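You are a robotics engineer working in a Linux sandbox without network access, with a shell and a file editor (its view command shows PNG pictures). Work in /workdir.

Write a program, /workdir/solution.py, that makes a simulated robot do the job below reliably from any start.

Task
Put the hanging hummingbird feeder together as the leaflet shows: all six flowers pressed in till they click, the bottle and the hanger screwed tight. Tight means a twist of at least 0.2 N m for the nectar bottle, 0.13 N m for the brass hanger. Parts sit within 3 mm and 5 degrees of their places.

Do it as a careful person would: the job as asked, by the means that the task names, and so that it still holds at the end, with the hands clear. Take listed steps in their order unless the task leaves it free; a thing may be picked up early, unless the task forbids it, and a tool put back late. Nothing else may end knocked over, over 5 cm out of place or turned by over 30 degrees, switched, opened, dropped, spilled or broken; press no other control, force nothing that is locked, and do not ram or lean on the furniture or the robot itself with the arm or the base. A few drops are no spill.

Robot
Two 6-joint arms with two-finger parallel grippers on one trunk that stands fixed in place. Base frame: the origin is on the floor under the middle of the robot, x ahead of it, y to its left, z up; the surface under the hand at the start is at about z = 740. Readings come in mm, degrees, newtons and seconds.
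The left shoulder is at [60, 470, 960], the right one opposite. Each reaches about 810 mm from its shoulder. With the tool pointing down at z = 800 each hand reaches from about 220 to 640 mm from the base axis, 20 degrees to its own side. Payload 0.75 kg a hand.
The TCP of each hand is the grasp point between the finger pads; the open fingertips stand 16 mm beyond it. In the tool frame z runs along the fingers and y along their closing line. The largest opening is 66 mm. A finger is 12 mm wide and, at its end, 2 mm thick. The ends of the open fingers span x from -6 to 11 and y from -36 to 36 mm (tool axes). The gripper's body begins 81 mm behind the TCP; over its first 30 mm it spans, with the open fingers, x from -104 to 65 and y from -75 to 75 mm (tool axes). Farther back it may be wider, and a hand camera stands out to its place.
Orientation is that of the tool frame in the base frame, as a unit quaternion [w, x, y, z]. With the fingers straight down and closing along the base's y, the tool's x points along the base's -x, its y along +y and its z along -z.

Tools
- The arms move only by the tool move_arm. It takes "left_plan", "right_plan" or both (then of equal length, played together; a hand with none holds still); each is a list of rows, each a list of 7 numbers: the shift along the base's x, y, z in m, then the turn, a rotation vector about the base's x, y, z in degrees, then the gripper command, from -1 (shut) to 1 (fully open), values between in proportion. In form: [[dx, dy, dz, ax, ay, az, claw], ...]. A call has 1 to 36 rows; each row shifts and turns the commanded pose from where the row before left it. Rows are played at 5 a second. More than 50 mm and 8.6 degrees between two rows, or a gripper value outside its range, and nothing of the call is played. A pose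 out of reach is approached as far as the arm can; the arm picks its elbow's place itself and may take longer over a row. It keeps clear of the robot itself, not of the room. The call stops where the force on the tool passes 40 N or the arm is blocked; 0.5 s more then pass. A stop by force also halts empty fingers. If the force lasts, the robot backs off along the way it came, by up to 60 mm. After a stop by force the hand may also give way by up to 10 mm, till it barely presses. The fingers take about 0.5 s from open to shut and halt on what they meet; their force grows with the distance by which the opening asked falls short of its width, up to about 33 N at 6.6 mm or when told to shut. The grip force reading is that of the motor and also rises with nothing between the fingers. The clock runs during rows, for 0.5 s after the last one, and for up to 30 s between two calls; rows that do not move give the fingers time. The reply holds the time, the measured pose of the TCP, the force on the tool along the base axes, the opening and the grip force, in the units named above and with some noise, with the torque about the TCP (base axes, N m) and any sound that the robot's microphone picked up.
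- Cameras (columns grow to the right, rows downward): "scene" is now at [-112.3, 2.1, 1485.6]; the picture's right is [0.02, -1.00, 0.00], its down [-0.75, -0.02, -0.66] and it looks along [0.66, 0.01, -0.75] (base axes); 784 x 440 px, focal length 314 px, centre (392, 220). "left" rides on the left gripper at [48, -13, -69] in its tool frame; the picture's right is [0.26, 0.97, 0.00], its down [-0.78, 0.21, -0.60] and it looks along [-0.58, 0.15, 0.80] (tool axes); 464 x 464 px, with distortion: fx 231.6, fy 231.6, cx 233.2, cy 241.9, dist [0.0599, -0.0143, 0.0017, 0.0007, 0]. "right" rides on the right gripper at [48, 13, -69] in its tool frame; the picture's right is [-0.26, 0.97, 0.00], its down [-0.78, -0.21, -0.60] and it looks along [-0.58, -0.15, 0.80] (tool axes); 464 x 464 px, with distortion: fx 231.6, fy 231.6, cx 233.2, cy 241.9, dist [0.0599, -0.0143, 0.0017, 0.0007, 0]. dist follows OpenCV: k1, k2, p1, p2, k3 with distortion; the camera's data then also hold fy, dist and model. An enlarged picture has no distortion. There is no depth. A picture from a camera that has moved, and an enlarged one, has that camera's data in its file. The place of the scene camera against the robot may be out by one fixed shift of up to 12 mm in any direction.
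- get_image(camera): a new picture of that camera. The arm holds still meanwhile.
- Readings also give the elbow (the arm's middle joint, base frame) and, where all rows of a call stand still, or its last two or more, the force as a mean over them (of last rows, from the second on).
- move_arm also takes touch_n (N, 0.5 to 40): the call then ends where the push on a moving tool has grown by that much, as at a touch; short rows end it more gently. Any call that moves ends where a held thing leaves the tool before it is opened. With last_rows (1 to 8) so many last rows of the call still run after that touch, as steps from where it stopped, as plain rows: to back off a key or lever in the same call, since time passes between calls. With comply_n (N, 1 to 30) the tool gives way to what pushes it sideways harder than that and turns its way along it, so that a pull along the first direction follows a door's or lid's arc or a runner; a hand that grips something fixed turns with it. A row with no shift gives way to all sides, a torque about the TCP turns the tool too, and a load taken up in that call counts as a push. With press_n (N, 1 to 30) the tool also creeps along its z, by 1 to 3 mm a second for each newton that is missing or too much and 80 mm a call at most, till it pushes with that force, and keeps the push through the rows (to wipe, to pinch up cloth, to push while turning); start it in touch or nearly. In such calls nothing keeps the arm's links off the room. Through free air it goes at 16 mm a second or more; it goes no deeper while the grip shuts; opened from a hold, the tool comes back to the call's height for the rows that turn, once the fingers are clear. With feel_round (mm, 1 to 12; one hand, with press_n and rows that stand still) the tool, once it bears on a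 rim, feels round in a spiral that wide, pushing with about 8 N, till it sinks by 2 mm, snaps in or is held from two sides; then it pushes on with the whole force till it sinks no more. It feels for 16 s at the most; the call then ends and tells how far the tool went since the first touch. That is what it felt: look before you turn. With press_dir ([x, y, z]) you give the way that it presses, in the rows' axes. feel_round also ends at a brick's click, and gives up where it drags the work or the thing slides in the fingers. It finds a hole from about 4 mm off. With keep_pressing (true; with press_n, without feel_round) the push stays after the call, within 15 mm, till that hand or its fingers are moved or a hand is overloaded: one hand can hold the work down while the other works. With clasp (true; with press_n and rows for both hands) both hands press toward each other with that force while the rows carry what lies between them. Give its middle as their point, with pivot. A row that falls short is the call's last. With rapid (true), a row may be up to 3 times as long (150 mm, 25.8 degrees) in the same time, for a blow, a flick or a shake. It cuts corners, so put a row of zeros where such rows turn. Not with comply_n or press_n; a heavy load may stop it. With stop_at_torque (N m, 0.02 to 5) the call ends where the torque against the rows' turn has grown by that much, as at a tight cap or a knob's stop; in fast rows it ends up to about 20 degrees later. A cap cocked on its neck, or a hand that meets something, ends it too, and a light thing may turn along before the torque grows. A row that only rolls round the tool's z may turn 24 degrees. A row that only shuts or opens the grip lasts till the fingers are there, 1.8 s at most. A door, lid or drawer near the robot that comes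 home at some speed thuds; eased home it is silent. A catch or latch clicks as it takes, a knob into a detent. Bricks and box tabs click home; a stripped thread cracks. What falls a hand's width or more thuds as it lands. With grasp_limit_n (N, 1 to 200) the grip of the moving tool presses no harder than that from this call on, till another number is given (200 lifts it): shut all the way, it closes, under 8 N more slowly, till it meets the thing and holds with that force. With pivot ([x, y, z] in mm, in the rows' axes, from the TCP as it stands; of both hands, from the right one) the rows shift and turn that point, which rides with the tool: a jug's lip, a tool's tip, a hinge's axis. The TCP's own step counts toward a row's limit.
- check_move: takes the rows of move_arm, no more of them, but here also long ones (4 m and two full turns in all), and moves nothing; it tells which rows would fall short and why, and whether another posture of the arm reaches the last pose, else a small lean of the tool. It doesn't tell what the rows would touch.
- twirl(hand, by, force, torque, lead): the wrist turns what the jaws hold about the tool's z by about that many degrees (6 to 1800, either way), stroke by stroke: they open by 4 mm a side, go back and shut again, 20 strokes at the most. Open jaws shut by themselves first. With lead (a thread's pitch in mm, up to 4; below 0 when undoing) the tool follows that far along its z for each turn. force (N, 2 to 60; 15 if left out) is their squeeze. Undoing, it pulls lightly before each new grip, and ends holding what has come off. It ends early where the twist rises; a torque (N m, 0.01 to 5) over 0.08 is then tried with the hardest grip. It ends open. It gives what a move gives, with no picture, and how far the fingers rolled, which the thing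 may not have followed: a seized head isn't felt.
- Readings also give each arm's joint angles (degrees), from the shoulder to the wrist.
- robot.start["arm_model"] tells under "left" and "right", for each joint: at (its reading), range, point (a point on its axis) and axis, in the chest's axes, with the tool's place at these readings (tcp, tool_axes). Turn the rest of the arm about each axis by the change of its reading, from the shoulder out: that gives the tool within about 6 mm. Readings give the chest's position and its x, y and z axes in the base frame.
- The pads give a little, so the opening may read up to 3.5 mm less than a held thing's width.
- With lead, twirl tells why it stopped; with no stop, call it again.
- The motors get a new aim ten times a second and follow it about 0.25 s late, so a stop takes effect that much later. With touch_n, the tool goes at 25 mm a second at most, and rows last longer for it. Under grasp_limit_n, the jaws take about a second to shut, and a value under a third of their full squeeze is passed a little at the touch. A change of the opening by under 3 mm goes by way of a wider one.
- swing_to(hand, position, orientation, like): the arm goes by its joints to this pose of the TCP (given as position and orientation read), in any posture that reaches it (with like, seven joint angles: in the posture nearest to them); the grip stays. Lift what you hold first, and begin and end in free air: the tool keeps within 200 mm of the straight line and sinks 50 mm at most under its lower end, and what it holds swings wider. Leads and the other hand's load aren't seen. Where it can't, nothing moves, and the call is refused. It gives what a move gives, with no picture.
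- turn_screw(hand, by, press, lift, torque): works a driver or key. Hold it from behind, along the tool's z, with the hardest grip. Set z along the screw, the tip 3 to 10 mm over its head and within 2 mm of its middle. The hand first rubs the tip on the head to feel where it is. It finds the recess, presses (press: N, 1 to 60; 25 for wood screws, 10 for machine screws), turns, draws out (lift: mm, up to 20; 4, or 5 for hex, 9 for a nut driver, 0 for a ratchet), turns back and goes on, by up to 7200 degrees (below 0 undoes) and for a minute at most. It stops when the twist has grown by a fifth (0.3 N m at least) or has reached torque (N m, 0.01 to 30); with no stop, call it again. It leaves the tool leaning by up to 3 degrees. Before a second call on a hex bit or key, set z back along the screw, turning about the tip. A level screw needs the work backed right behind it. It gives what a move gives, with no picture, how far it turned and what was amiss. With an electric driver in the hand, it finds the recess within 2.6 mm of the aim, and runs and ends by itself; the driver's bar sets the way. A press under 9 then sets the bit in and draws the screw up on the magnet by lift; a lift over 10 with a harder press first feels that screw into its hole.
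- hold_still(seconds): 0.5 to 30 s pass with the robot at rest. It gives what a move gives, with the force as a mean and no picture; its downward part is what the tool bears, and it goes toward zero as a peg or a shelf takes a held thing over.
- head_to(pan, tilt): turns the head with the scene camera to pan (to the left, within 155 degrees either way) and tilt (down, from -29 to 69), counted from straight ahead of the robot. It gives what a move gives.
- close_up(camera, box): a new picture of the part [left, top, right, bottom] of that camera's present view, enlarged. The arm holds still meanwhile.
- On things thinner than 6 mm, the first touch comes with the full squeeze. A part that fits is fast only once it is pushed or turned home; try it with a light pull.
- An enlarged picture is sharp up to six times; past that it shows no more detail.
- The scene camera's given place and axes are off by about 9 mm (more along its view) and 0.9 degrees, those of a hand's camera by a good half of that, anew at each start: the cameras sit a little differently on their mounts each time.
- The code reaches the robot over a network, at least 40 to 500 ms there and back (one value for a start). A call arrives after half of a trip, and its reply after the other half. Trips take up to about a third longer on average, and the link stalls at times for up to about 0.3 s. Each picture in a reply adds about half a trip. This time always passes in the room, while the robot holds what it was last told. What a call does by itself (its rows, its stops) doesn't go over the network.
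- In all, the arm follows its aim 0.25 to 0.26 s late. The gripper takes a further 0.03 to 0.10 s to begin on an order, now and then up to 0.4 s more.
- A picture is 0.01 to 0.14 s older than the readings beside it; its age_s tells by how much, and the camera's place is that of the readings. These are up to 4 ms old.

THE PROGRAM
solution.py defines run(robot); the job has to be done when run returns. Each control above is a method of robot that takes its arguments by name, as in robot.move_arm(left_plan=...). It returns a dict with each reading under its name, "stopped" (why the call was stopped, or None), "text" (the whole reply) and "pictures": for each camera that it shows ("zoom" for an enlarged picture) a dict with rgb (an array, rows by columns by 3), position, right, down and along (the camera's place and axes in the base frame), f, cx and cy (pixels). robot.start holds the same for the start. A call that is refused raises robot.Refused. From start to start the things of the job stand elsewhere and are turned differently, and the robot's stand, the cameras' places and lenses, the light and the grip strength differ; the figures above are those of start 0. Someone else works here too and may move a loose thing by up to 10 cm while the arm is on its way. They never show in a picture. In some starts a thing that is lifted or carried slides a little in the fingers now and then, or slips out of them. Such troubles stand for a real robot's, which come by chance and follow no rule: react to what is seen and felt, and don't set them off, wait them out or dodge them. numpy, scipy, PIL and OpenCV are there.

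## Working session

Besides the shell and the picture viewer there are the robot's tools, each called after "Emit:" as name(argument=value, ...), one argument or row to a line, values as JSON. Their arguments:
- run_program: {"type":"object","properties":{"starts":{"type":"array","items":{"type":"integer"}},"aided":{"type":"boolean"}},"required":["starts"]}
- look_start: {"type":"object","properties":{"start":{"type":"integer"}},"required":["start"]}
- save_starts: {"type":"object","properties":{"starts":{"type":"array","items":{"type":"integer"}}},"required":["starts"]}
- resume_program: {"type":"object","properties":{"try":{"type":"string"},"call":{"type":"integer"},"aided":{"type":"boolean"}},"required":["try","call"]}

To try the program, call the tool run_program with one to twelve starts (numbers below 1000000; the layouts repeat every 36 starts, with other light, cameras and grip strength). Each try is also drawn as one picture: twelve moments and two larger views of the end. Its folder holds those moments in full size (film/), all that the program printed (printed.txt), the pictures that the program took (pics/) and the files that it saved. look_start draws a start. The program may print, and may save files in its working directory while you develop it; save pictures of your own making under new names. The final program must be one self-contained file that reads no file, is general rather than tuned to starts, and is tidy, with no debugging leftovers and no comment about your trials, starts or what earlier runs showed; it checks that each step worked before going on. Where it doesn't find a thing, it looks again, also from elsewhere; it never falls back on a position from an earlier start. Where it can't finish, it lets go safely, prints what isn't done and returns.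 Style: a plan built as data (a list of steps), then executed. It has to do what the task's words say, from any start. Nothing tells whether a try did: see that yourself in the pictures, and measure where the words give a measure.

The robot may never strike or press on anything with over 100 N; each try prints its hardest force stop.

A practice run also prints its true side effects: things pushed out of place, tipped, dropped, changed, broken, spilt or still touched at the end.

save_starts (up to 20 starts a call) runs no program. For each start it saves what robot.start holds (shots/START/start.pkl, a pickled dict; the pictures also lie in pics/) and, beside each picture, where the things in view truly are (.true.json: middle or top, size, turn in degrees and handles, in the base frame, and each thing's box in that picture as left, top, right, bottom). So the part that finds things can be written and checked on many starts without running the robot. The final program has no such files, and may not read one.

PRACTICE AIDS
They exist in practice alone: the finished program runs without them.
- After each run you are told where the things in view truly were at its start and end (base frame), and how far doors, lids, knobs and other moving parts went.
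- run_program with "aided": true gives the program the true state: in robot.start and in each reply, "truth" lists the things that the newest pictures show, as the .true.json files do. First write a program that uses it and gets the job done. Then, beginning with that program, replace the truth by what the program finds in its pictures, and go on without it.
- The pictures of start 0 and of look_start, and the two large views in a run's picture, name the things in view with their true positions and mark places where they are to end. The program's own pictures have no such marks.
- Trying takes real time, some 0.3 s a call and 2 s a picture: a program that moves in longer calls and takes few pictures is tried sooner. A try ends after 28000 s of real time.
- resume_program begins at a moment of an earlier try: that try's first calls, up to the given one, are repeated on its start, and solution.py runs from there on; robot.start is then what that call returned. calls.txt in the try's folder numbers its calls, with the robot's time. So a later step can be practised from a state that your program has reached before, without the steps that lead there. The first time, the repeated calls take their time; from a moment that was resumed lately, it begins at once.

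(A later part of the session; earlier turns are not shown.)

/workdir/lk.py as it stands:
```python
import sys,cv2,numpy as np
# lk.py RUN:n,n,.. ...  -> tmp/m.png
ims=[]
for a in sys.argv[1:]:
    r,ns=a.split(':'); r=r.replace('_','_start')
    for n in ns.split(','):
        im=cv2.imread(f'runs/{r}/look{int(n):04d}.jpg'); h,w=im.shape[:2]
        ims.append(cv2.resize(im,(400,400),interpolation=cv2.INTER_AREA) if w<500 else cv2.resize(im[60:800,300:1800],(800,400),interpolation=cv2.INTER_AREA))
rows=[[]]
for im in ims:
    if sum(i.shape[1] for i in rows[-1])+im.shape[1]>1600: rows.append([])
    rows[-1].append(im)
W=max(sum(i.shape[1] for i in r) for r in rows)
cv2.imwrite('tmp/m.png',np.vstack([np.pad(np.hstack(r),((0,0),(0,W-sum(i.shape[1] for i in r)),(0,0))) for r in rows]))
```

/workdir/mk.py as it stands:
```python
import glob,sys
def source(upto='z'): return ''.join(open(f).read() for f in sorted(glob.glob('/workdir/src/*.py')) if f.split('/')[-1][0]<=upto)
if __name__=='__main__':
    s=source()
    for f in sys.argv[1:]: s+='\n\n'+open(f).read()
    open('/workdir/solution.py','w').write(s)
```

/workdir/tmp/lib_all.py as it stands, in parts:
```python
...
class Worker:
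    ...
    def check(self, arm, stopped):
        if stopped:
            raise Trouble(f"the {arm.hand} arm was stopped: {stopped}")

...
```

```bash
cd /workdir; sed -n 457,690p runs/023_start10/trace.txt | grep -v 'move_ [lr] rows [0-9]*  tcp.*open [0-9.]* $' | sed -e "s/'press_n'/p/; s/'stop_at_torque'/tq/; s/move_ l //; s/stopped: //" | cut -c1-210 | head -120
```

```text
screw_on bottle @309 cpu 123
pick bottle left spin 24 slant 0 cost 5 @309 cpu 124
  look#311 l BOT
       bot [1.0,-0.5,-0.5] tilt 0.6/0
  look#313 l BOT
       bot [1.0,-0.5,-0.6] tilt 0.6/0
  look#320 l BOT*
       bot [0.7,0.1,-1.3] tilt 0.4/0
lower_in bottle   @320 cpu 125
hover bottle  @320 cpu 125
  look#322 l RIN BOT* COV FLO FLO FLO FLO
       bot [0.9,-1.5,-4.1] tilt 2.2/2
  look#325 l RIN BOT* COV FLO FLO FLO FLO
       rin [1.2,-1.2,-0.2] tilt 0.1/0 | bot [1.7,-2.1,-3.7] tilt 0.5/1 | cov [1.0,-1.6,1.1] tilt 0.4/0
  look#328 l RIN BOT* COV FLO FLO FLO FLO
       rin [1.2,-1.2,-0.3] tilt 0.1/0 | bot [1.2,-2.0,-3.2] tilt 0.5/1 | cov [0.9,-1.7,1.1] tilt 0.4/0
    #329 rows 19 {p: 3} tcp [286.9,279.5,899.5] F [1.0,0.0,1.0] T 0.02 open 56.8 
   height 5.4 entry 10.7 true r0z867t0
  look#330 l RIN BOT* COV FLO FLO FLO FLO
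       rin [1.1,-0.4,-1.3] tilt 0.0/0 | bot [1.4,-0.8,-3.2] tilt 0.3/0 | cov [1.8,-0.9,1.2] tilt 0.4/0
   height 5.3 entry 10.7 true r0z867t0
stroke bottle   @330 cpu 131
    #331 rows 33 {tq: 0.11, p: 3} tcp [287.0,278.8,898.4] F [-1.0,1.0,-1.0] T 0.08 open 56.8 
  look#332 l RIN BOT* COV
       rin [1.8,-2.3,-1.9] tilt 0.3/1 | bot [2.2,-2.0,-3.6] tilt 0.7/1 | cov [2.0,-1.8,0.7] tilt 0.4/1
   height 3.6 entry 10.7 true r2z866t1
    #333 rows 4 {p: 1} tcp [286.9,278.8,897.5] F [-3.0,2.0,3.0] T 0.02 open 56.8 
release bottle basin @333 cpu 132
regrip bottle  left @335 cpu 132
  look#338 l RIN BOT COV
       bot [1.7,-2.4,-2.7] tilt 0.3/0
pick bottle left spin -59 slant 0 cost 0 @338 cpu 134
  look#341 l RIN BOT COV
       bot [1.6,-2.3,-2.9] tilt 0.2/0
stroke bottle   @347 cpu 135
    #348 rows 35 {tq: 0.11, p: 3} tcp [291.3,279.0,894.0] F [3.0,-1.0,5.0] T 0.06 open 56.5 
  look#349 l RIN BOT* COV
       rin [1.6,-1.5,-0.8] tilt 0.3/0 | bot [1.8,-2.0,-3.3] tilt 0.1/0 | cov [2.0,-0.8,2.0] tilt 0.5/0
   height 0.7 entry 10.7 true r0z863t0
    #350 rows 4 {p: 1} tcp [290.8,279.2,893.8] F [4.0,-1.0,2.0] T 0.03 open 56.5 
release bottle basin @350 cpu 136
regrip bottle  left @352 cpu 136
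  look#355 l RIN BOT COV
       bot [1.4,-1.8,-3.0] tilt 0.2/0
pick bottle left spin -149 slant 0 cost 0 @355 cpu 138
  look#358 l RIN BOT COV flo flo flo flo
       bot [1.4,-1.8,-3.2] tilt 0.1/0
stroke bottle   @364 cpu 139
    #365 rows 35 {tq: 0.11, p: 3} tcp [293.5,275.8,894.6] F [-2.0,2.0,2.0] T -0.11 open 56.5 stopped in row 35: the torque grew by the amount asked
    #366 rows 5 {p: 14} tcp [292.9,276.5,893.8] F [-6.0,5.0,12.0] T -0.05 open 56.5 
    #367 rows 23 {tq: 0.35, p: 14} tcp [292.6,276.0,892.7] F [-5.0,3.0,19.0] T 0.06 open 56.5 
  look#368 l RIN BOT* COV
       rin [2.2,-1.4,0.1] tilt 0.4/0 | bot [1.3,-1.6,-3.0] tilt 0.2/0 | cov [2.6,-2.0,2.2] tilt 0.3/0
   height -2.0 entry 10.7 true r0z860t0
    #369 rows 4 {p: 1} tcp [291.3,277.0,892.7] F [-0.0,0.0,-6.0] T 0.03 open 56.5 
release bottle basin @369 cpu 141
regrip bottle  left @371 cpu 141
  look#374 l RIN BOT COV FLO FLO FLO FLO
       bot [1.6,-2.1,-2.9] tilt 0.2/0
pick bottle left spin 167 slant 0 cost 0 @374 cpu 142
  look#377 l RIN BOT COV FLO FLO FLO FLO
       bot [1.6,-2.0,-2.9] tilt 0.1/0
stroke bottle   @381 cpu 144
    #382 rows 36 {tq: 0.11, p: 3} tcp [290.4,276.0,891.3] F [-1.0,1.0,0.0] T -0.06 open 56.8 stopped in row 4: the torque grew by the amount asked
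    #383 rows 5 {p: 14} tcp [290.9,275.9,891.1] F [-4.0,1.0,9.0] T 0.03 open 56.8 
    #384 rows 23 {tq: 0.35, p: 14} tcp [291.3,276.1,890.8] F [-10.0,8.0,17.0] T 0.09 open 56.8 
  look#385 l RIN BOT* COV
       rin [1.3,-1.7,-0.9] tilt 0.4/0 | bot [1.1,-1.1,-3.5] tilt 0.3/0 | cov [0.9,-1.8,2.5] tilt 0.5/0
   height -2.7 entry 10.7 true r1z860t0
    #386 rows 4 {p: 1} tcp [291.7,276.0,890.9] F [-2.0,1.0,-4.0] T -0.06 open 56.8 
release bottle basin @386 cpu 145
regrip bottle  left @388 cpu 145
  look#390 l RIN BOT COV
       bot [0.6,-2.2,-2.2] tilt 0.1/0
pick bottle left spin -116 slant 0 cost 0 @390 cpu 146
  look#392 l RIN BOT COV
       bot [0.6,-2.1,-2.3] tilt 0.1/0
stroke bottle   @399 cpu 148
    #400 rows 35 {tq: 0.11, p: 3} tcp [292.0,274.6,891.5] F [0.0,2.0,7.0] T -0.38 open 56.5 stopped in row 20: the torque grew by the amount asked
    #401 rows 5 {p: 14} tcp [292.2,274.6,891.4] F [-3.0,2.0,15.0] T -0.35 open 56.5 
    #402 rows 23 {tq: 0.35, p: 14} tcp [292.3,274.6,891.5] F [-1.0,1.0,2.0] T -0.03 open 56.5 stopped in row 4: the torque grew by the amount asked
  look#403 l RIN BOT* COV
       rin [2.6,0.1,1.1] tilt 0.5/0 | bot [1.5,-0.9,-3.8] tilt 0.1/0 | cov [1.3,-0.1,2.9] tilt 0.7/0
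   height -5.6 entry 10.7 true r0z858t0
    #404 rows 4 {p: 1} tcp [292.2,274.6,890.6] F [-1.0,2.0,2.0] T 0.01 open 56.5 
release bottle basin @404 cpu 149
regrip bottle  left @406 cpu 149
  look#408 l RIN BOT COV flo flo flo flo
       bot [1.1,-1.3,-2.8] tilt 0.2/0
pick bottle left spin 40 slant 0 cost 0 @408 cpu 151
  look#411 l RIN BOT COV flo flo flo flo
       rin [2.4,-0.7,0.9] tilt 0.3/0 | bot [1.0,-1.4,-2.6] tilt 0.2/0 | cov [1.4,-0.7,3.0] tilt 0.7/0
stroke bottle   @415 cpu 152
    #416 rows 36 {tq: 0.11, p: 3} tcp [292.5,274.9,889.7] F [-0.0,1.0,-2.0] T -0.27 open 56.9 stopped in row 2: the torque grew by the amount asked
    #417 rows 5 {p: 14} tcp [292.8,274.7,889.4] F [-4.0,3.0,8.0] T -0.12 open 56.9 
    #418 rows 23 {tq: 0.35, p: 14} tcp [293.8,275.1,889.3] F [-3.0,1.0,4.0] T -0.04 open 56.9 stopped in row 4: the torque grew by the amount asked
  look#419 l RIN BOT* COV
       rin [1.5,-1.1,0.5] tilt 0.4/0 | bot [1.1,-1.5,-2.9] tilt 0.3/0 | cov [1.1,-1.2,2.7] tilt 0.5/0
   height -4.4 entry 10.7 true r0z858t0
    #420 rows 4 {p: 1} tcp [293.8,275.0,889.6] F [0.0,0.0,1.0] T -0.02 open 56.9 
release bottle basin @420 cpu 154
regrip bottle  left @422 cpu 154
  look#424 l RIN BOT COV
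       bot [1.2,-1.7,-2.3] tilt 0.3/0
pick bottle left spin 42 slant 0 cost 0 @424 cpu 155
  look#426 l RIN BOT COV flo FLO FLO FLO
       rin [1.4,-1.1,0.4] tilt 0.3/0 | bot [1.2,-1.7,-2.3] tilt 0.3/0 | cov [1.0,-1.1,2.8] tilt 0.8/0
stroke bottle   @431 cpu 157
    #432 rows 35 {tq: 0.11, p: 3} tcp [292.7,273.9,891.7] F [-1.0,1.0,2.0] T -0.06 open 56.9 stopped in row 2: the torque grew by the amount asked
    #433 rows 5 {p: 14} tcp [293.0,273.8,891.5] F [-6.0,3.0,11.0] T 0.01 open 56.8 
    #434 rows 23 {tq: 0.35, p: 14} tcp [293.5,274.1,891.3] F [-2.0,3.0,4.0] T -0.14 open 56.8 stopped in row 5: the torque grew by the amount asked
  look#435 l RIN BOT* COV
       rin [2.0,-1.3,-0.7] tilt 0.5/0 | bot [0.9,-1.5,-2.6] tilt 0.3/0 | cov [1.8,-1.5,2.9] tilt 0.6/0
   height -4.2 entry 10.7 true r0z858t0
    #436 rows 4 {p: 1} tcp [293.5,273.8,891.4] F [0.0,-0.0,0.0] T -0.1 open 56.8 
release bottle basin @436 cpu 159
regrip bottle  left @438 cpu 159
  look#440 l RIN BOT COV
       bot [1.0,-1.9,-2.4] tilt 0.2/0
pick bottle left spin 48 slant 0 cost 0 @440 cpu 160
```

```bash
cd /workdir; ls runs/023_start10 | grep -v '^look' | head -30; grep -n '^ *\(36[5-7]\|38[2-4]\|40[0-2]\|41[6-8]\)\b' runs/023_start10/calls.txt | cut -c1-260; sed -n 660,700p runs/023_start10/trace.txt | grep -v 'move_ [lr] rows [0-9]*  tcp.*open [0-9.]* $' | sed -e "s/'press_n'/p/; s/'stop_at_torque'/tq/; s/move_ l //; s/stopped: //" | cut -c1-170 | grep -v look | tail -16
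```

```text
calls.txt
film
film.png
pics
printed.txt
solution.py
state0.pkl
state106.pkl
state128.pkl
state153.pkl
state215.pkl
state23.pkl
state244.pkl
state274.pkl
state309.pkl
state46.pkl
trace.txt
365:365 746.0 s move_arm
366:366 747.7 s move_arm
367:367 754.2 s move_arm
382:382 789.7 s move_arm
383:383 791.4 s move_arm
384:384 796.7 s move_arm
400:400 825.0 s move_arm
401:401 826.7 s move_arm
402:402 828.2 s move_arm
416:416 854.4 s move_arm
417:417 856.1 s move_arm
418:418 857.4 s move_arm
       rin [1.8,-0.7,-1.0] tilt 0.3/0 | bot [1.1,-1.0,-2.7] tilt 0.4/0 | cov [1.9,-1.9,3.0] tilt 0.8/0
   height -4.2 entry 10.7 true r0z858t0
    #451 rows 4 {p: 1} tcp [294.2,273.3,889.9] F [-2.0,1.0,2.0] T -0.1 open 56.5 
release bottle basin @451 cpu 163
regrip bottle  left @453 cpu 163
       bot [1.0,-1.4,-2.5] tilt 0.3/0
pick bottle left spin 57 slant 0 cost 0 @455 cpu 164
       rin [1.8,-0.9,-0.0] tilt 0.3/0 | bot [1.0,-1.4,-2.5] tilt 0.2/0 | cov [2.0,-1.2,3.2] tilt 0.7/0
= TROUBLE @464 in screw_on: the bottle does not come tight
recover  @464 cpu 165
let_go @464 cpu 165
put_away bottle @464 cpu 165
       rin [3.8,-2.9,-24.0] tilt 0.3/0 | bot [1.0,-1.2,-2.8] tilt 0.6/0 | cov [4.0,-3.2,-19.8] tilt 0.7/0
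set_down bottle  @466 cpu 166
       bot [4.6,-1.1,-2.8] tilt 2.5/9
    #469 rows 5  tcp [497.1,333.1,897.5] F [-5.0,2.0,-4.0] T 0.01 open 56.9 stopped in row 5: the force on the tool passed its limit at 42 N (the readings are from after 
```

```bash
cd /workdir; ls runs | tr '\n' ' '; grep -l 'stop_at_torque' runs/*/trace.txt | tr '\n' ' '; ls exp
```

```text
002_start0 003_start12 004_start16 004_start52 005_start16 005_start52 006_start17 007_start1 008_start12 009_start0 009_start1 009_start11 009_start12 009_start3 009_start5 009_start7 009_start8 010_start11 010_start8 011_start5 012_start5 013_start2 013_start5 014_start5 015_start5 016_start5 017_start5 018_start5 019_start5 020_start5 021_start5 022_start0 023_start10 023_start15 023_start5 runs/020_start5/trace.txt runs/023_start10/trace.txt base.py
e1.py
e2.py
e3.py
e4.py
full.py
rec.py
trace.py
x1.py
x10.py
x2.py
x3.py
x4.py
x5.py
x6.py
x7.py
x8.py
x9.py
```

```bash
cd /workdir; grep -n 'stop_at_torque' runs/020_start5/trace.txt | sed -e "s/'press_n'/p/; s/'stop_at_torque'/tq/; s/move_ l //; s/stopped: //" | cut -c1-200 | head -14; cat exp/x9.py | head -60; cat exp/x10.py | head -50
```

```text
6:    #178 rows 15 {p: 3, tq: 0.2} tcp [439.4,398.0,945.6] F [-0.0,2.0,12.0] open 24.1 
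12:    #182 rows 15 {p: 3, tq: 0.2} tcp [437.6,398.4,939.9] F [-0.0,2.0,8.0] open 23.9 
18:    #186 rows 15 {p: 3, tq: 0.2} tcp [436.7,396.6,933.7] F [-4.0,-0.0,13.0] open 22.7 
24:    #190 rows 15 {p: 3, tq: 0.2} tcp [435.6,394.4,927.3] F [-3.0,-2.0,14.0] open 21.0 
30:    #194 rows 15 {p: 3, tq: 0.2} tcp [435.9,396.9,925.3] F [-3.0,-1.0,8.0] open 21.0 
def extra(R): return ' '.join(l for l in R.log[-1][2]['text'].split('\n') if not l.startswith(('left_','right_','left j','right j','chest','head','time','truth','stops so'))).replace('; the commanded pose is now the measured one','').replace('the left tool went since the first touch','went').replace(' (left hand)','')[:300]
def roll(a,deg,n,**o):
    ax=a.kinematics.tool(a.q)[:3,2]; return a.send([np.r_[0,0,0,ax*deg/n]]*n+[np.zeros(6)]*o.pop('still',0),**o)
def run(robot):
    R=Rec(robot); install(R); w=restore(R,'/workdir/runs/020_start5/state194.pkl'); R.base=215; a=w.arms[0]; a.read(robot.start); a.claw=0
    def st(*n):
        y={t['name'].split()[-1]:t['yaw'] for t in R.truth}
        say('q6',r1(a.q[5]),'z',r1(a.tool()[2,3]),'T',a.reply['left_ft_torque'][2],'F',r1(a.force,0),a.opening,'basin',y.get('basin'),'bot',(y.get('bottle',0)-y.get('basin',0))%360,'han',(y.get('hanger',0)-y.get('bottle',0))%360,a.reply.get('heard'),a.reply['stopped'])
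    try:
        a.follow(a.line(a.tool(),shifted(a.tool(),UP*5),3)); a.grip(38); w.travel_up(a,40); a.grip(60); a.follow(a.arc(a.q,np.r_[a.q[:5],-140]),settle=1); w.look(a); st()
        a.reach(pose((435,397,946),swing(a.tool()[:3,2],-UP)@a.tool()[:3,:3]),np.zeros(3)); st()
        a.grip(0); st()
        roll(a,40,10,still=2); st(); roll(a,40,10,still=2); st()
        for f in (2,6,12,20,30):
            a.press(f,6)
            for k in range(2): roll(a,12,6,press_n=f); st()
    except Exception: say(traceback.format_exc())
    finish(R)
def run(robot):
    w=Worker(robot); a=w.arms[0]; w.park(w.arms[1]); robot.head_to(pan=0,tilt=40); ims=[]
    for yaw in (-90,):
        a.follow(a.arc(a.q,a.joints(pose((420,60,1000),pointing_down(yaw,30)))),settle=3)
        v=View(robot.get_image(camera='scene')['pictures']['scene'],'scene'); c=v.project(apply(inv(v.reported)@a.tool(),-UP*80))
        v=View(robot.close_up(camera='scene',box=[c[0]-140,c[1]-80,c[0]+140,c[1]+77])['pictures']['zoom'],'scene')
        im=v.rgb.astype(np.uint8)[:,:,::-1].copy(); im=(255*(im/255)**.6).astype(np.uint8)
        for p,col in ((gripper_points(66)[0],(0,0,255)),(a.mount[None,:3,3],(0,255,0))):
            for u in v.project(apply(inv(v.reported)@a.tool(),p)): cv2.circle(im,tuple(u.round().astype(int)),1+3*(len(p)==1),col,-1)
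        ims.append(im)
    cv2.imwrite('side.png',np.vstack(ims))
```

```bash
cd /workdir; grep -h '^q6' runs/021_start5/trace.txt | cut -c1-170 | head -16; echo; grep -h 'q6' runs/018_start5/trace.txt runs/019_start5/trace.txt | cut -c1-170 | head -40; cat exp/x7.py | tail -22
```

```text
q6 -141.5 z 952.2 T -0.01 F [-2.0,2.0,-9.0] 32.5 basin -87.0 bot 195.0 han 199.0 None None
q6 -137.8 z 945.8 T -0.02 F [5.0,-1.0,-8.0] 33.0 basin -87.0 bot 194.0 han 200.0 None None
q6 -138.2 z 947.4 T 0.0 F [1.0,-1.0,-2.0] 24.1 basin -87.0 bot 195.0 han 199.0 None None
q6 -96.2 z 948.1 T 0.0 F [0.0,-0.0,-9.0] 24.1 basin -126.0 bot 194.0 han 200.0 None None
q6 -55.1 z 950.8 T 0.0 F [-2.0,-0.0,-10.0] 24.1 basin -166.0 bot 194.0 han 200.0 None None
q6 -42.8 z 947.2 T 0.14 F [-4.0,-1.0,6.0] 24.4 basin -171.0 bot 195.0 han 193.0 None None
q6 -31.0 z 946.9 T 0.13 F [-2.0,1.0,7.0] 24.6 basin 180.0 bot 194.0 han 192.0 None None
q6 -18.4 z 946.0 T 0.15 F [-1.0,5.0,6.0] 25.0 basin 170.0 bot 194.0 han 191.0 None None
q6 -6.4 z 944.6 T 0.21 F [-4.0,3.0,12.0] 24.8 basin 159.0 bot 194.0 han 190.0 None None
q6 5.0 z 943.0 T 0.29 F [-3.0,4.0,20.0] 25.0 basin 152.0 bot 195.0 han 186.0 None None
q6 16.5 z 942.8 T 0.4 F [0.0,2.0,8.0] 25.2 basin 152.0 bot 195.0 han 179.0 None None
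q6 30.4 z 934.8 T 0.08 F [-4.0,2.0,19.0] 25.2 basin 152.0 bot 194.0 han 179.0 None None
q6 41.8 z 931.2 T 0.14 F [-4.0,3.0,21.0] 22.5 basin 152.0 bot 194.0 han 179.0 None None
q6 54.5 z 924.1 T 0.05 F [-4.0,8.0,29.0] 20.4 basin 143.0 bot 194.0 han 179.0 None None
q6 66.0 z 922.9 T 0.15 F [5.0,7.0,28.0] 20.2 basin 133.0 bot 194.0 han 179.0 None None

q6 -59.9 T [0.0, -0.04, -0.03] [[-3.11, 0.56, -0.19]] bas [428.0,396.0,764.0] y-106 t0 | bot [428.0,396.0,858.0] y88 t0
q6 -60.1 T [-0.12, -0.23, -0.02] [[-8.77, 1.82, 15.69]] bas [428.0,396.0,764.0] y-106 t0 | bot [428.0,396.0,858.0] y88 t0
q6 -56.9 T [0.45, 0.21, 0.64] [[-4.69, 1.67, 7.27]] bas [429.0,397.0,764.0] y-109 t0 | bot [429.0,397.0,858.0] y86 t0
q6 -51.3 T [0.52, 0.11, 0.71] [[-4.03, 1.47, 8.11]] bas [430.0,397.0,764.0] y-114 t0 | bot [430.0,397.0,858.0] y80 t0
q6 -45.0 T [0.61, 0.18, 0.69] [[-5.5, 2.01, 7.68]] bas [430.0,396.0,764.0] y-121 t0 | bot [430.0,396.0,858.0] y74 t0
q6 -38.9 T [0.55, 0.17, 0.66] [[-3.51, 1.44, 8.12]] bas [430.0,396.0,764.0] y-126 t0 | bot [430.0,396.0,858.0] y68 t0
q6 -32.6 T [0.48, 0.11, 0.59] [[-3.54, 1.18, 8.34]] bas [431.0,395.0,764.0] y-132 t0 | bot [431.0,395.0,858.0] y62 t0
q6 -27.1 T [0.52, 0.11, 0.75] [[-3.5, 1.76, 8.18]] bas [431.0,395.0,764.0] y-138 t0 | bot [431.0,395.0,858.0] y57 t0
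q6 -20.7 T [0.52, 0.03, 0.66] [[-3.69, 2.13, 7.37]] bas [431.0,395.0,764.0] y-144 t0 | bot [431.0,395.0,858.0] y51 t0
q6 -14.6 T [0.69, -0.03, 0.67] [[-4.43, 2.35, 7.45]] bas [431.0,396.0,764.0] y-149 t0 | bot [431.0,396.0,858.0] y45 t0
q6 -8.3 T [0.77, -0.19, 0.59] [[-3.6, 1.85, 8.13]] bas [431.0,396.0,764.0] y-155 t0 | bot [431.0,396.0,858.0] y39 t0
q6 -2.0 T [0.64, -0.28, 0.55] [[-5.14, 3.31, 6.13]] bas [431.0,397.0,764.0] y-161 t0 | bot [431.0,397.0,858.0] y33 t0
q6 3.3 T [0.74, -0.02, 0.68] [[-3.38, 3.54, 8.22]] bas [431.0,397.0,764.0] y-166 t0 | bot [431.0,397.0,858.0] y28 t0
q6 10.3 T [0.54, -0.32, 0.43] [[-4.93, 4.71, 5.94]] bas [430.0,398.0,764.0] y-173 t0 | bot [430.0,398.0,858.0] y21 t0
q6 12.1 T [0.07, 0.02, 0.03] [[-2.27, 2.36, 1.17]] bas [430.0,398.0,764.0] y-173 t0 | bot [430.0,398.0,858.0] y21 t0
q6 12.3 T [0.0, -0.12, 0.04] [] bas [430.0,398.0,764.0] y-173 t0 | bot [430.0,398.0,858.0] y21 t0
q6 0.4 T [0.01, 0.06, -0.02] [[1.02, -0.1, -0.56]] bas [437.0,397.0,764.0] y172 t0 | bot [437.0,397.0,858.0] y6 t0 | han [437.0,397.0,951.0] y-120 t0
q6 -0.8 T [0.02, 0.05, 0.04] [[0.81, 0.08, -0.8]] bas [431.0,401.0,764.0] y161 t0 | bot [431.0,401.0,858.0] y-5 t0 | han [431.0,401.0,949.0] y-118 t0
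q6 -2.6 T [-0.09, 0.01, 0.0] [[1.12, 0.03, 0.08]] bas [429.0,401.0,764.0] y72 t0 | bot [429.0,401.0,858.0] y-94 t0 | han [429.0,401.0,948.0] y-117 t0
q6 -32.1 T [0.0, -0.13, -0.01] [] bas [431.0,401.0,764.0] y108 t0 | bot [431.0,401.0,858.0] y-58 t0 | han [431.0,401.0,947.0] y-28 t0
    def rel(p,base,seat): say('rel',r1(difference(base.frame()@seat,p.frame())),'|',truth_miss(R,p))
    def st(*n):
        y={t['name'].split()[-1]:t for t in R.truth}; say('q6',r1(a.q[5]),'T',a.reply['left_ft_torque'],[v for k,v in a.reply.items() if 'mean' in k and 'left' in k],tr(R,*n))
    try:
        basin=w.named('basin')[0]; p=w.named('bottle')[0]
        basin.put(pose((428,396,740),about_z(-113)@basin.frame()[:3,:3]),variance((1.5,1.5,.3),(.2,.2,3))); p.put(basin.frame()@pose(UP*37.3),variance(.3,.3),basin); p.fitted=True
        roll(a,-60-a.q[5],28,still=2); w.look(a); st('bottle','basin')
        a.grip(0); a.press(14,6); st('bottle','basin')
        for k in range(12): roll(a,6,2,still=2); st('bottle','basin')
        a.press(1,5); a.grip(66); st('bottle','basin'); w.travel_up(a,60); w.look(a); st('bottle','basin'); checkpoint(R,w)
        for name,entry,z in (('moat',162,125.9),('hanger',162,152)):
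            m=w.named(name)[0]; w.planner.site=basin.frame()[:3,3]
            w.fetch(m,Goal(p.frame()@pose(UP*z),slant=1)); a=m.carrier
            seat=w.hover(m,p,pose(UP*z),entry,range(0,360,15)); rel(m,p,seat); checkpoint(R,w,name)
            a.press(3,12); rel(m,p,seat); say(tr(R,name,'bottle'))
            if name=='hanger' or (inv(p.frame())@m.frame())[2,3]>158: a.press(5,36,feel_round=3); rel(m,p,seat); say(tr(R,name,'bottle'))
            if name=='moat':
                a.press(3,12); rel(m,p,seat); w.release(m,p); m.put(p.frame()@seat,variance(.5,1),p); m.fitted=True; w.look(a)
        checkpoint(R,w)
        for k in range(4): a.read(R.twirl(hand='left',by=360,lead=2,force=15)); st('hanger','bottle','basin')
    except Exception: say(traceback.format_exc())
    finish(R)
```

```bash
cd /workdir; awk '/CHECKPOINT 128/,/CHECKPOINT 215/' runs/023_start10/trace.txt | grep -v 'move_ [lr] rows [0-9]*  tcp.*open [0-9.]* $' | sed -e "s/'press_n'/p/; s/move_ l //; s/stopped: //" | cut -c1-190 | sed -n 12,50p; python3 lk.py 023_10:153,165 023_15:89
```

```text
       rin [1.5,-1.1,-0.2] tilt 0.3/0 | bas [1.6,-1.8,0.0] tilt 0.7/0 | cov [1.4,-2.3,0.3] tilt 1.3/0 | flo [1.5,-1.5,0.5] tilt 1.4/0
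  look#143 l RIN bas COV FLO FLO*
       rin [1.3,-1.0,-0.2] tilt 0.2/0 | bas [1.7,-1.8,0.0] tilt 0.8/0 | cov [1.6,-2.4,0.3] tilt 1.4/0 | flo [1.7,-1.6,0.5] tilt 1.4/0
  look#148 l RIN bas COV flo FLO*
       rin [1.2,-1.0,-0.2] tilt 0.2/0 | bas [1.6,-1.8,0.0] tilt 0.8/0 | cov [1.6,-2.5,0.3] tilt 1.4/0 | flo [1.7,-1.6,0.5] tilt 1.4/0
    #149 rows 16 {p: 10, 'feel_round': 3} tcp [293.1,238.7,793.9] F [-2.0,0.0,2.0] T 0.0 open 20.9 the left went: [3.3, 3.8, -8.5] heard: snap stopped in row 16: it sank and bears again, or 
    #150 rows 4 {p: 1} tcp [293.1,238.6,794.1] F [-2.0,1.0,2.0] T 0.03 open 20.9 
release flower cover @150 cpu 77
confirm flower  left @152 cpu 77
  look#153 l RIN bas cov flo FLO
       rin [1.5,-1.0,-0.2] tilt 0.2/0 | bas [1.9,-1.8,0.0] tilt 0.8/0 | cov [0.9,-2.5,0.3] tilt 1.4/0 | flo [-0.5,1.5,0.7] tilt 1.4/0
= flower ok 128-153 r44z776t0 r44z776t0
CHECKPOINT 153 flower
click_in flower @153 cpu 77
pick flower left spin 288 slant 0 cost 2 @153 cpu 80
  look#155 l FLO FLO
       flo [3.3,-1.0,0.0] tilt 0.1/0
  look#157 l FLO FLO
       flo [3.3,-1.0,0.0] tilt 0.2/0
  look#163 l FLO* flo FLO
       flo [3.3,-1.0,-0.5] tilt 0.5/1
hover flower  @163 cpu 81
  look#165 l RIN cov FLO FLO*
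       rin [1.3,-1.6,-0.2] tilt 0.2/0 | cov [0.8,-3.1,0.2] tilt 1.3/0 | flo [1.7,-1.4,0.2] tilt 4.3/4
= TROUBLE @165 in hover: the cover is not where it was
recover  @165 cpu 82
let_go @165 cpu 82
put_away flower @165 cpu 82
  look#167 l RIN cov FLO*
       rin [1.2,-1.7,-0.2] tilt 0.2/0 | cov [0.7,-3.2,0.2] tilt 1.3/0 | flo [1.9,-2.0,0.4] tilt 4.5/4
set_down flower  @167 cpu 83
  look#169 l FLO*
       flo [3.2,-0.4,0.5] tilt 2.6/3
release flower @171 cpu 84
  look#174 l FLO
       flo [2.5,-0.1,0.0] tilt 0.0/0
survey @178 cpu 84
  look#187 s RIN BOT bas COV moa HAN FLO FLO FLO FLO FLO FLO
       rin [2.5,-0.7,-0.2] tilt 0.1/0 | bot [0.1,-1.8,-0.4] tilt 0.7/0 | bas [2.9,-1.6,0.0] tilt 0.7/0 | cov [1.9,-2.1,0.4] tilt 0.8/0
```

View /workdir/tmp/m.png

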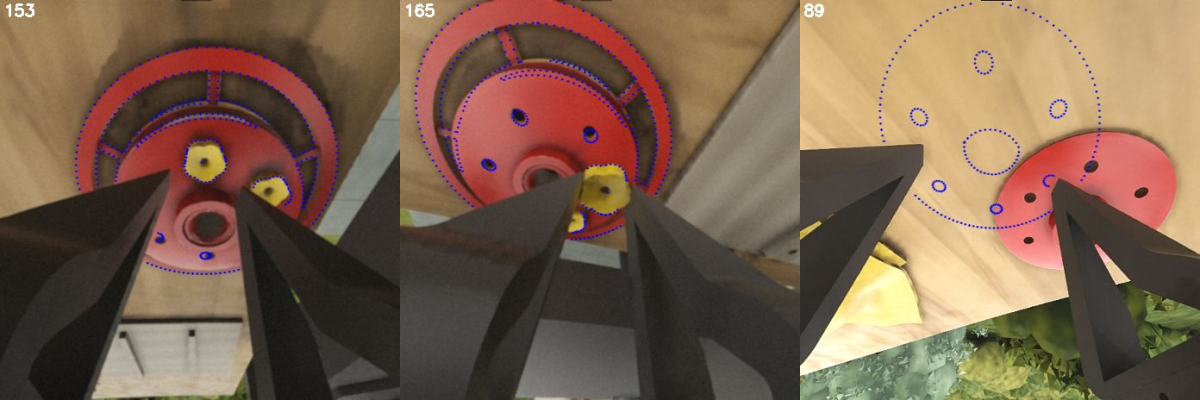

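```bash
cd /workdir; cat src/d_view.py; grep -n -B2 -A3 'look#8[0-9]\|look#7[0-9]' runs/023_start15/trace.txt | grep -v 'move_ [lr] rows [0-9]*  tcp.*open [0-9.]* $' | cut -c1-150 | tail -14; cat runs/023_start15/printed.txt | head
```

```text
# -------------------------------------------------------------------- vision

WOOD = np.array([190.0, 160.0, 115.0])


def likeness(rgb, colour):
    """How much white-balanced pixels look like a colour: above 0 they do, 1 is certain."""
    r, g, b = np.moveaxis(rgb, -1, 0)
    top = np.maximum(np.maximum(r, g), b) + 12
    if colour == RED:
        return ((r - 2 * g + b) / top - 0.10) / 0.17
    if colour == YELLOW:
        return ((np.minimum(r, g * 1.15) - b) / top - 0.47) / 0.12
    if colour == GREEN:
        return ((g - np.maximum(r, b)) / top - 0.05) / 0.15
    if colour == WHITE:
        return np.minimum((b / top - 0.72) / 0.12, (top - 100) / 30)
    return (100 - top) / 25


class Fit(NamedTuple):
    """A part's pose in a camera's frame, with how well the picture bears it out."""
    frame: np.ndarray
    information: np.ndarray = np.zeros((6, 6))
    pull: np.ndarray = np.zeros(6)
    support: float = 0.0
    seen: int = 0


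class View:
    """One picture with its lens; points are in the camera's own frame."""

    def __init__(self, picture, camera, gains=1.0):
        self.camera = camera
        self.rgb = picture["rgb"].astype(np.float32) * np.float32(gains)
        self.size = np.array(self.rgb.shape[1::-1])
        self.focal = np.array([picture["f"], picture.get("fy", picture["f"])])
        self.centre = np.array([picture["cx"], picture["cy"]]) - 0.5
        self.lens = np.array(picture.get("dist", np.zeros(5)), float)
        axes = np.stack([picture["right"], picture["down"], picture["along"]], 1)
        self.reported = pose(picture["position"], Rotation.from_matrix(axes).as_matrix())
        self.blocked = np.zeros(self.rgb.shape[:2], np.uint8)

    def project(self, points):
        flat = points[..., :2] / np.maximum(points[..., 2:], 1.0)
        x, y = flat[..., 0], flat[..., 1]
        k1, k2, p1, p2, _ = self.lens
        r2 = np.minimum(x * x + y * y, 3.0)
        bend = np.stack([2 * p1 * x * y + p2 * (r2 + 2 * x * x),
                         p1 * (r2 + 2 * y * y) + 2 * p2 * x * y], -1)
        return (flat * (1 + k1 * r2 + k2 * r2 * r2)[..., None] + bend) * self.focal + self.centre

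    def rays(self, pixels):
        flat = (np.asarray(pixels, float).reshape(-1, 1, 2) - self.centre) / self.focal
        flat = cv2.undistortPoints(flat, np.eye(3), self.lens)[:, 0]
        return unit(np.c_[flat, np.ones(len(flat))])

    def sample(self, pixels):
        pixels = pixels.astype(np.float32)
        return cv2.remap(self.rgb, pixels[..., 0], pixels[..., 1], cv2.INTER_LINEAR,
                         borderMode=cv2.BORDER_REPLICATE)

    def shows(self, pixels, margin=3):
        inside = ((pixels > margin) & (pixels < self.size - 1 - margin)).all(-1)
        index = np.clip(np.nan_to_num(pixels), 0, self.size - 1).astype(int)
        return inside & (self.blocked[index[..., 1], index[..., 0]] == 0)

    def scale(self, point):
        """Pixels to the mm at a point."""
        return self.focal[0] / max(point[2], 20.0)

    def normals(self, frame, points, tangents):
        step = self.project(apply(frame, points + 0.05 * tangents)) - self.project(apply(frame, points))
        return unit(step) @ [[0, 1], [-1, 0]]

    def cast(self, things, pixels):
        """Colour, distance and index of the first of these (shape, frame) pairs at each pixel."""
        rays = self.rays(pixels)
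        colours, owners = np.full(len(rays), NOTHING), np.full(len(rays), -1)
        depths = np.full(len(rays), np.inf)
        for index, (shape, frame) in enumerate(things):
            near = np.flatnonzero(norm(np.cross(rays, apply(frame, shape.middle)), axis=1) < shape.extent + 1)
            if len(near):
                colour, depth = shape.cast(inv(frame)[:3, 3], rays[near] @ frame[:3, :3])
                first = depth < depths[near]
                colours[near[first]], depths[near[first]], owners[near[first]] = colour[first], depth[first], index
        return colours, depths, owners

    def outline(self, shape, frame, others=()):
        """Points of the part where one colour borders on another, with their normals."""
        eye = inv(frame)[:3, 3]
        spacing = min(5.0 / self.scale(apply(frame, shape.middle)), shape.radius / 5)
        points, tangents = shape.contour(eye, spacing)
        pixels, normals = self.project(apply(frame, points)), self.normals(frame, points, tangents)
        keep = self.shows(pixels) & (apply(frame, points)[:, 2] > 20)
        points, pixels, normals = points[keep], pixels[keep], normals[keep]
        if len(points) == 0:
            return points, normals, np.zeros((0, 2), int)
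        probes = pixels + np.array([-0.1, 0.1, -1.5, 1.5])[:, None, None] * normals
        colours, depths, owners = (a.reshape(4, -1) for a in self.cast([(shape, frame), *others], probes))
        keep = (colours[0] != colours[1]) & (colours[:2] == colours[2:]).all(0) & (owners[:2] == 0).any(0)
        keep &= norm(points - eye, axis=1) < depths[:2].min(0) + 4
        return points[keep], normals[keep], colours[:2, keep].T

    def edges(self, pixels, normals, sides, span):
        """Offsets along the normals to the nearest strong edge between the expected colours."""
        step = max(0.5, span / 14)
        gap = int(round(max(1.0, self.focal[0] / 500, step) / step))
        count = int(span / step) + 2 * gap
        offsets = np.arange(-count, count + 1) * step
        strips = self.sample(pixels[:, None] + offsets[None, :, None] * normals[:, None])
        smooth = ndimage.gaussian_filter1d(strips, gap * 0.6, axis=1, mode="nearest")
        strength = norm(smooth[:, 3 * gap:-gap] - smooth[:, gap:-3 * gap], axis=2)
        before, after = smooth[:, :-4 * gap], smooth[:, 4 * gap:]
        offsets = offsets[2 * gap:-2 * gap]
        contrast = np.zeros_like(strength)
        for side, (own, other) in enumerate(((before, after), (after, before))):
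            for colour in set(sides[:, side]) - {NOTHING}:
                rows = sides[:, side] == colour
                if colour == DARK:
                    change = 2 * np.log((other[rows].max(2) + 5) / (own[rows].max(2) + 5))
                else:
                    inside = likeness(own[rows], colour)
                    change = np.minimum(inside - likeness(other[rows], colour), 2 * inside + 2)
                contrast[rows] = np.maximum(contrast[rows], np.clip(change - 0.25, 0, 1))
        peaks = np.zeros_like(strength, bool)
        peaks[:, 1:-1] = (strength[:, 1:-1] >= strength[:, :-2]) & (strength[:, 1:-1] > strength[:, 2:])
        merit = peaks * contrast * np.sqrt(strength) * (1 - 0.5 * (offsets / span) ** 2)
        best = np.clip(merit.argmax(1), 1, len(offsets) - 2)
        rows = np.arange(len(pixels))
        low, mid, high = (strength[rows, best + k] for k in (-1, 0, 1))
        fine = np.clip(0.5 * (high - low) / np.maximum(2 * mid - low - high, 1e-6), -0.5, 0.5)
        return offsets[best] + fine * step, merit[rows, best] > 0.5

    def align(self, outline, placed, doubt, reach, close):
        """Pull an outline onto the picture's edges, which lie within reach (pixels).

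        placed(change) is the pose for six small changes, whose prior covariance is doubt.
        """
        prior, change = inv(doubt), np.zeros(6)
        blur = max(1.0, self.focal[0] / 700)
        spans = np.geomspace(max(reach, 3 * blur), 2.5 * blur, 4)
        for span in [*spans, spans[-1]]:
            points, normals, sides = outline(placed(change))
            if len(points) < 8:
                return Fit(placed(np.zeros(6)))
            pixels = self.project(apply(placed(change), points))
            offsets, found = self.edges(pixels, normals, sides, span)
            slopes = np.stack([((self.project(apply(placed(change + 0.01 * e), points)) - pixels)
                                * normals).sum(1) / 0.01 for e in np.eye(6)], 1)
            noise, step = max(span / 4, 0.6 * blur), np.zeros(6)
            for _ in range(5):
                weights = found / (1 + ((slopes @ step - offsets) / noise) ** 2) ** 2 / noise ** 2
                weights *= min(1.0, 60 / len(points))
                information = (slopes.T * weights) @ slopes
                step = np.linalg.solve(information + prior, (slopes.T * weights) @ offsets - prior @ change)
            change = change + step
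        agree = found & (abs(slopes @ step - offsets) < max(1.2 * blur, close))
        return Fit(placed(change), information, prior @ change, float(agree.mean()), int(agree.sum()))

    def refine(self, shape, frame, doubt, reach=3.0, others=()):
        """Fit a part whose edges lie within reach (mm) of where frame puts them."""
        scale = self.scale(apply(frame, shape.middle))
        return self.align(lambda at: self.outline(shape, at, others),
                          lambda change: nudged(frame, change, shape.middle), doubt, reach * scale, 0.35 * scale)

    def match(self, shape, frame, reach, others=()):
        """Slide a part's colours over the picture by up to reach (mm): the best pose and its score."""
        middle = apply(frame, shape.middle)
        corners = np.clip(self.project(apply(frame, shape.hull)), -20, self.size + 20)
        cell = max(1.0, np.ptp(corners, axis=0).max() / (40 + shape.extent / 3))
        count = np.ceil(np.ptp(corners, axis=0) / cell).astype(int) + 9
        slide = int(min(reach * self.scale(middle) / cell, 120)) + 1
        pixels = grid(*(np.arange(-slide, n + slide) - 4 for n in count)) * cell + corners.min(0)
        drawn = self.cast([(shape, frame), *others], pixels[slide:-slide, slide:-slide])
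        colours, _, owners = (a.reshape(count) for a in drawn)
        rgb, shown = self.sample(pixels), self.shows(pixels, 0).astype(np.float32)
        hits, weights = np.zeros((2, 2 * slide + 1, 2 * slide + 1))
        for colour in shape.colours:
            inside = (colours == colour) & (owners == 0)
            if inside.sum() > 3:
                band = ndimage.binary_dilation(inside, iterations=3) & (colours != colour)
                alike = 0.5 + likeness(rgb, colour)
                if colour == DARK:
                    alike = 3 - 3.5 * rgb.max(2) / (ndimage.grey_closing(rgb.max(2), size=11) + 1)
                    band[:] = False
                alike = np.clip(alike, 0, 1).astype(np.float32) * shown
                template = inside - band * (0.2 if colour == WHITE else 0.8)
                area = cv2.matchTemplate(shown, inside.astype(np.float32), cv2.TM_CCORR)
                share = cv2.matchTemplate(alike, template.astype(np.float32), cv2.TM_CCORR)
                hits += share / np.maximum(area, 0.7 * inside.sum()) * inside.sum() ** 0.25
                weights += inside.sum() ** 0.25
        scores = hits / np.maximum(weights, 1e-9)
        best = np.array(np.unravel_index(scores.argmax(), scores.shape))
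        ray = self.rays(self.project(middle) + (best - slide) * cell)[0]
        return shifted(frame, ray * middle[2] / ray[2] - middle), float(scores.max())

    def quality(self, shape, fit, others):
        """How well both the edges and the colours bear a fit out, up to 1."""
        return fit.support * self.match(shape, fit.frame, 0, others)[1] if fit.seen > 10 else 0.0

    def find_fingers(self, tool, opening):
        """Fit the fingertips; tool is about where the tool frame lies in the camera's."""
        points, tangents = [], []
        for side in (-1, 1):
            edge = (FINGER_EDGE + [0, opening / 2, 0]) * [1, side, 1]
            for first, count in ((0, 14), (1, 5), (3, 14)):
                points += list(np.linspace(edge[first], edge[first + 1], count + 2)[1:-1])
                tangents += [unit(edge[first + 1] - edge[first]) * side] * count
        points, tangents = np.array(points), np.array(tangents)
        guesses = [shifted(tool, offset) for offset in grid(*[np.arange(-12, 13, 2.0)] * 3).reshape(-1, 3)]
        pixels = self.project(np.array([apply(guess, points) for guess in guesses]))
        across = 4 * self.normals(tool, points, tangents)
        lighter = np.log((self.sample(pixels - across).max(2) + 5) / (self.sample(pixels + across).max(2) + 5))
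        guess = guesses[np.clip(lighter, -0.3, 0.5).sum(1).argmax()]
        sides = np.tile([NOTHING, DARK], (len(points), 1))
        return self.align(lambda at: (points, self.normals(at, points, tangents), sides),
                          lambda change: nudged(guess, change), np.diag([25, 25, 25, 1, 1, 1.0]), 8, 1)

    def block_fingers(self, tool, opening):
        """Mark what the fingers hide."""
        wedges = []
        for side in (-1, 1):
            edge = self.project(apply(tool, (FINGER_EDGE + [0, opening / 2, 0]) * [1, side, 1]))
            ends = [edge[a] + 900 * unit(edge[a] - edge[b]) for a, b in ((4, 3), (0, 1))]
            wedges.append(np.r_[edge, ends].round().astype(np.int32))
        for wedge in wedges if opening > 15 else [cv2.convexHull(np.concatenate(wedges))]:
            cv2.fillPoly(self.blocked, [wedge], 1)
        grey = (self.rgb.max(2) < 105) & (np.ptp(self.rgb, axis=2) < 22)
        bulge = cv2.morphologyEx(grey.astype(np.uint8), cv2.MORPH_OPEN, np.ones((17, 17)))
        self.blocked |= bulge & cv2.dilate(self.blocked, np.ones((61, 61)))
        self.blocked = cv2.dilate(self.blocked, np.ones((7, 7)))
106:  look#72 l COV
107-       cov [-3.0,3.9,0.6] tilt 0.3/0
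--
112-survey @76 cpu 46
114:  look#85 s RIN BOT BAS COV MOA HAN FLO FLO FLO FLO FLO FLO
115-       rin [-0.1,-0.4,0.7] tilt 0.2/0 | bot [0.6,-0.1,-0.9] tilt 0.4/0 | bas [1.3,0.3,0.3] tilt 0.2/0 | cov [-3.3,1.5,0.4] tilt 0.3/0
116-slip_on cover @85 cpu 49
117-pick cover left spin 312 slant 0 cost 8 @85 cpu 52
119:  look#87 l COV
120-       cov [-4.3,1.7,0.8] tilt 0.4/0
122:  look#89 l cov
123-       cov [26.7,-77.3,0.8] tilt 0.4/0
124-= TROUBLE @89 in pick: the cover is not where it was
125-recover  @89 cpu 53
cover onto basin: the basin is not where it was
cover onto basin: the cover is not where it was
cover onto basin: the basin is not where it was
cover onto basin: the basin is not where it was
cover onto basin: the basin is not where it was
```

```bash
cd /workdir; cat fitshape.py | head -30; cat dv.py | head -20; cat lk.py; ls runs/023_start10/pics | head -5; ls runs/023_start10/pics | wc -l; cat sum.sh ed.py
```

```text
from dv import *
def visible(v,sh,fr,others=()):
    eye=inv(fr)[:3,3]; sp=6/v.scale(apply(fr,sh.middle)); P,T=sh.contour(eye,sp)
    uv=v.project(apply(fr,P)); n=v.normals(fr,P,T)
    d=np.max([v.cast([(sh,fr),*others],uv+s*n)[1] for s in(-.2,.2)],axis=0)
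    return sp,P,uv,n,(norm(P-eye,axis=1)<d+.7)&v.shows(uv,5)
def edges(v,uv,n,span):
    o=np.arange(-span-2,span+2.01,.25); S=v.sample(uv[:,None]+o[None,:,None]*n[:,None])
    S=S+v.sample(uv[:,None]+o[None,:,None]*n[:,None]+1.5*(n@[[0,1],[-1,0]])[:,None])+v.sample(uv[:,None]+o[None,:,None]*n[:,None]-1.5*(n@[[0,1],[-1,0]])[:,None])
    g=norm(ndimage.gaussian_filter1d(S/3,3,axis=1,order=1),axis=2)*4
    pk=np.zeros_like(g,bool); pk[:,1:-1]=(g[:,1:-1]>=g[:,:-2])&(g[:,1:-1]>g[:,2:]); pk[:,abs(o)>span]=0
    m=pk*np.sqrt(g)*(1-.6*(o/span)**2); b=m.argmax(1); G=g[np.arange(len(b)),b]
    return o[b],np.clip((G-1.5)/6,0,1)*(m.max(1)>0)
def bundle(make,par,sd,views,spans=(8,6,4,3,2.5,2,2),psd=(2,2,2,1,1,3)):
    names=list(par); x0=np.array([par[k] for k in names],float); x=x0.copy(); sd=np.array([sd.get(k,2.) for k in names]); N=len(x); V=len(views); ch=np.zeros((V,6))
    mk_=lambda x:make(**dict(zip(names,x)))
    for span in spans:
        sh=mk_(x); shs=[mk_(x+1e-4*e) for e in np.eye(N)]; J=[];Y=[];Wt=[]
        for i,(v,f0,others) in enumerate(views):
            fr=nudged(f0,ch[i],sh.middle); sp,P,uv,n,ok=visible(v,sh,fr,others)
            if ok.sum()<5: continue
            o,w=edges(v,uv[ok],n[ok],span); j=np.zeros((ok.sum(),N+6*V))
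            for k,s2 in enumerate(shs):
                P2=s2.contour(inv(fr)[:3,3],sp)[0]
                if len(P2)==len(P): j[:,k]=((v.project(apply(fr,P2))-uv)*n).sum(1)[ok]/1e-4
            for k,e in enumerate(np.eye(6)): j[:,N+6*i+k]=((v.project(apply(nudged(f0,ch[i]+1e-3*e,sh.middle),P))-uv)*n).sum(1)[ok]/1e-3
            J.append(j);Y.append(o);Wt.append(w)
        J,Y,Wt=np.vstack(J),np.concatenate(Y),np.concatenate(Wt); pr=1/np.r_[sd,np.tile(psd,V)]**2; cur=np.r_[x-x0,ch.ravel()]; st=0*cur; s=span/3
        for _ in range(6):
            w=Wt/(1+((J@st-Y)/s)**2)**2/s**2*.2; H=(J.T*w)@J+np.diag(pr); st=np.linalg.solve(H,(J.T*w)@Y-pr*cur)
import mk,pickle,glob,os,sys
from montage import montage
open('/workdir/tmp/lib_all.py','w').write(mk.source())
sys.path.insert(0,'/workdir/tmp')
from lib_all import *
np.set_printoptions(precision=2,suppress=True,linewidth=200)
def load(run,name='log.pkl'): return pickle.load(open(sorted(glob.glob(f'/workdir/runs/{run}*/{name}'))[0],'rb'))
def overlay(v,items,crop=None,size=464):
    im=np.clip(v.rgb,0,255).astype(np.uint8)[:,:,::-1].copy(); o=np.zeros(2); k=1
    if crop is not None:
        uv=v.project(apply(crop[1],crop[0].hull)); c=(uv.min(0)+uv.max(0))/2; r=max((uv.max(0)-uv.min(0)).max()*.65,10); o=c-r; k=size/(2*r)
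        im=cv2.warpAffine(im,np.array([[k,0,-o[0]*k],[0,k,-o[1]*k]]),(size,size),flags=cv2.INTER_CUBIC)
    for sh,fr in items:
        P,n,s=v.outline(sh,fr)
        for u in (v.project(apply(fr,P))-o)*k: cv2.circle(im,tuple(np.round(u*16).astype(int)),14,(255,0,0),-1,cv2.LINE_AA,4)
    return im
def log_of(run,s): return pickle.load(open(f'/workdir/runs/{run}_start{s}/log.pkl','rb'))['log']
def mosaic009(s):
    Z=[r['pictures']['zoom'] for n,k,r in log_of('009',s) if n=='close_up']
    return dict(Z[0],rgb=np.hstack([np.vstack([Z[2*i]['rgb'],Z[2*i+1]['rgb']]) for i in range(3)]))
import sys,cv2,numpy as np
# lk.py RUN:n,n,.. ...  -> tmp/m.png
ims=[]
for a in sys.argv[1:]:
    r,ns=a.split(':'); r=r.replace('_','_start')
    for n in ns.split(','):
        im=cv2.imread(f'runs/{r}/look{int(n):04d}.jpg'); h,w=im.shape[:2]
        ims.append(cv2.resize(im,(400,400),interpolation=cv2.INTER_AREA) if w<500 else cv2.resize(im[60:800,300:1800],(800,400),interpolation=cv2.INTER_AREA))
rows=[[]]
for im in ims:
    if sum(i.shape[1] for i in rows[-1])+im.shape[1]>1600: rows.append([])
    rows[-1].append(im)
W=max(sum(i.shape[1] for i in r) for r in rows)
cv2.imwrite('tmp/m.png',np.vstack([np.pad(np.hstack(r),((0,0),(0,W-sum(i.shape[1] for i in r)),(0,0))) for r in rows]))
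000_left.json
000_left.png
000_right.json
000_right.png
000_scene.json
384
#!/bin/bash
# sum.sh NNN...: summary lines of the traces
for n in "$@"; do for d in /workdir/runs/${n}_start*; do echo "## $(basename $d)"; grep '^=' $d/trace.txt | cut -c3-230 | awk '/^flower ok/{f=f" "$3; l=$0; next} {if(f){sub(/^flower ok [0-9-]*/,"",l); printf "flowers%s%s; ",f,l; f=""} printf "%s%s",$0,(/ ok /?"; ":"\n")} END{if(f) print "flowers" f}'; done; done
def sub(f,*pairs):
    f='/workdir/src/'+f; s=open(f).read()
    for a,b in zip(pairs[::2],pairs[1::2]):
        assert s.count(a)==1,(f,a,s.count(a)); s=s.replace(a,b)
    open(f,'w').write(s)
def cut(f,a,b,new):
    f='/workdir/src/'+f; s=open(f).read(); i=s.index(a); j=s.index(b,i+1) if b else len(s)
    open(f,'w').write(s[:i]+new+s[j:])
```

```bash
cd /workdir; df -h . | tail -1; nproc; grep -n 'def state' -A12 fitshape.py; ls runs/023_start10/pics | grep -E '^(15|16)' | tr '\n' ' '; cat runs/023_start10/pics/$(ls runs/023_start10/pics | grep -E 'left.json' | sed -n 20p) | head -c 600
```

```text
/dev/vda        252G  2.3G   79G   3% /
2
44:def state(path):
45-    import lib_all,types
46-    class U(pickle.Unpickler):
47-        def persistent_load(s,i):
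48-            if i=='robot': return None
49-            a,b=i.split(':'); return KINDS[b] if a=='kind' else KINDS[b].shape if a=='shape' else getattr(lib_all,b)
50-    return U(open(path,'rb')).load()
51-def hand_views(W,L,idx,frame,base=0):
52-    out=[]
53-    for i in idx:
54-        n,k,r=L[i-base]; a=W.arms[k['camera']]; a.opening=[x[2][a.hand+'_opening'] for x in L[:i-base] if a.hand+'_opening' in x[2]][-1]
55-        v=W.develop(r['pictures'][a.hand],a.hand); out.append((v,inv(W.eye(v))@frame,()))
56-    return out
151_left.json 151_left.png 154_left.json 154_left.png 156_left.json 156_left.png 162_left.json 162_left.png 165_left.json 165_left.png 168_left.json 168_left.png {"position": [429.2, 290.7, 899.4], "right": [0.0802, 0.9942, 0.072], "down": [0.7989, -0.1074, 0.5918], "along": [0.5961, 0.01, -0.8029], "f": 231.6, "cx": 233.2, "cy": 241.9, "fy": 231.6, "dist": [0.0599, -0.0143, 0.0017, 0.0007, 0], "model": "radial", "age_s": 0.015}
```

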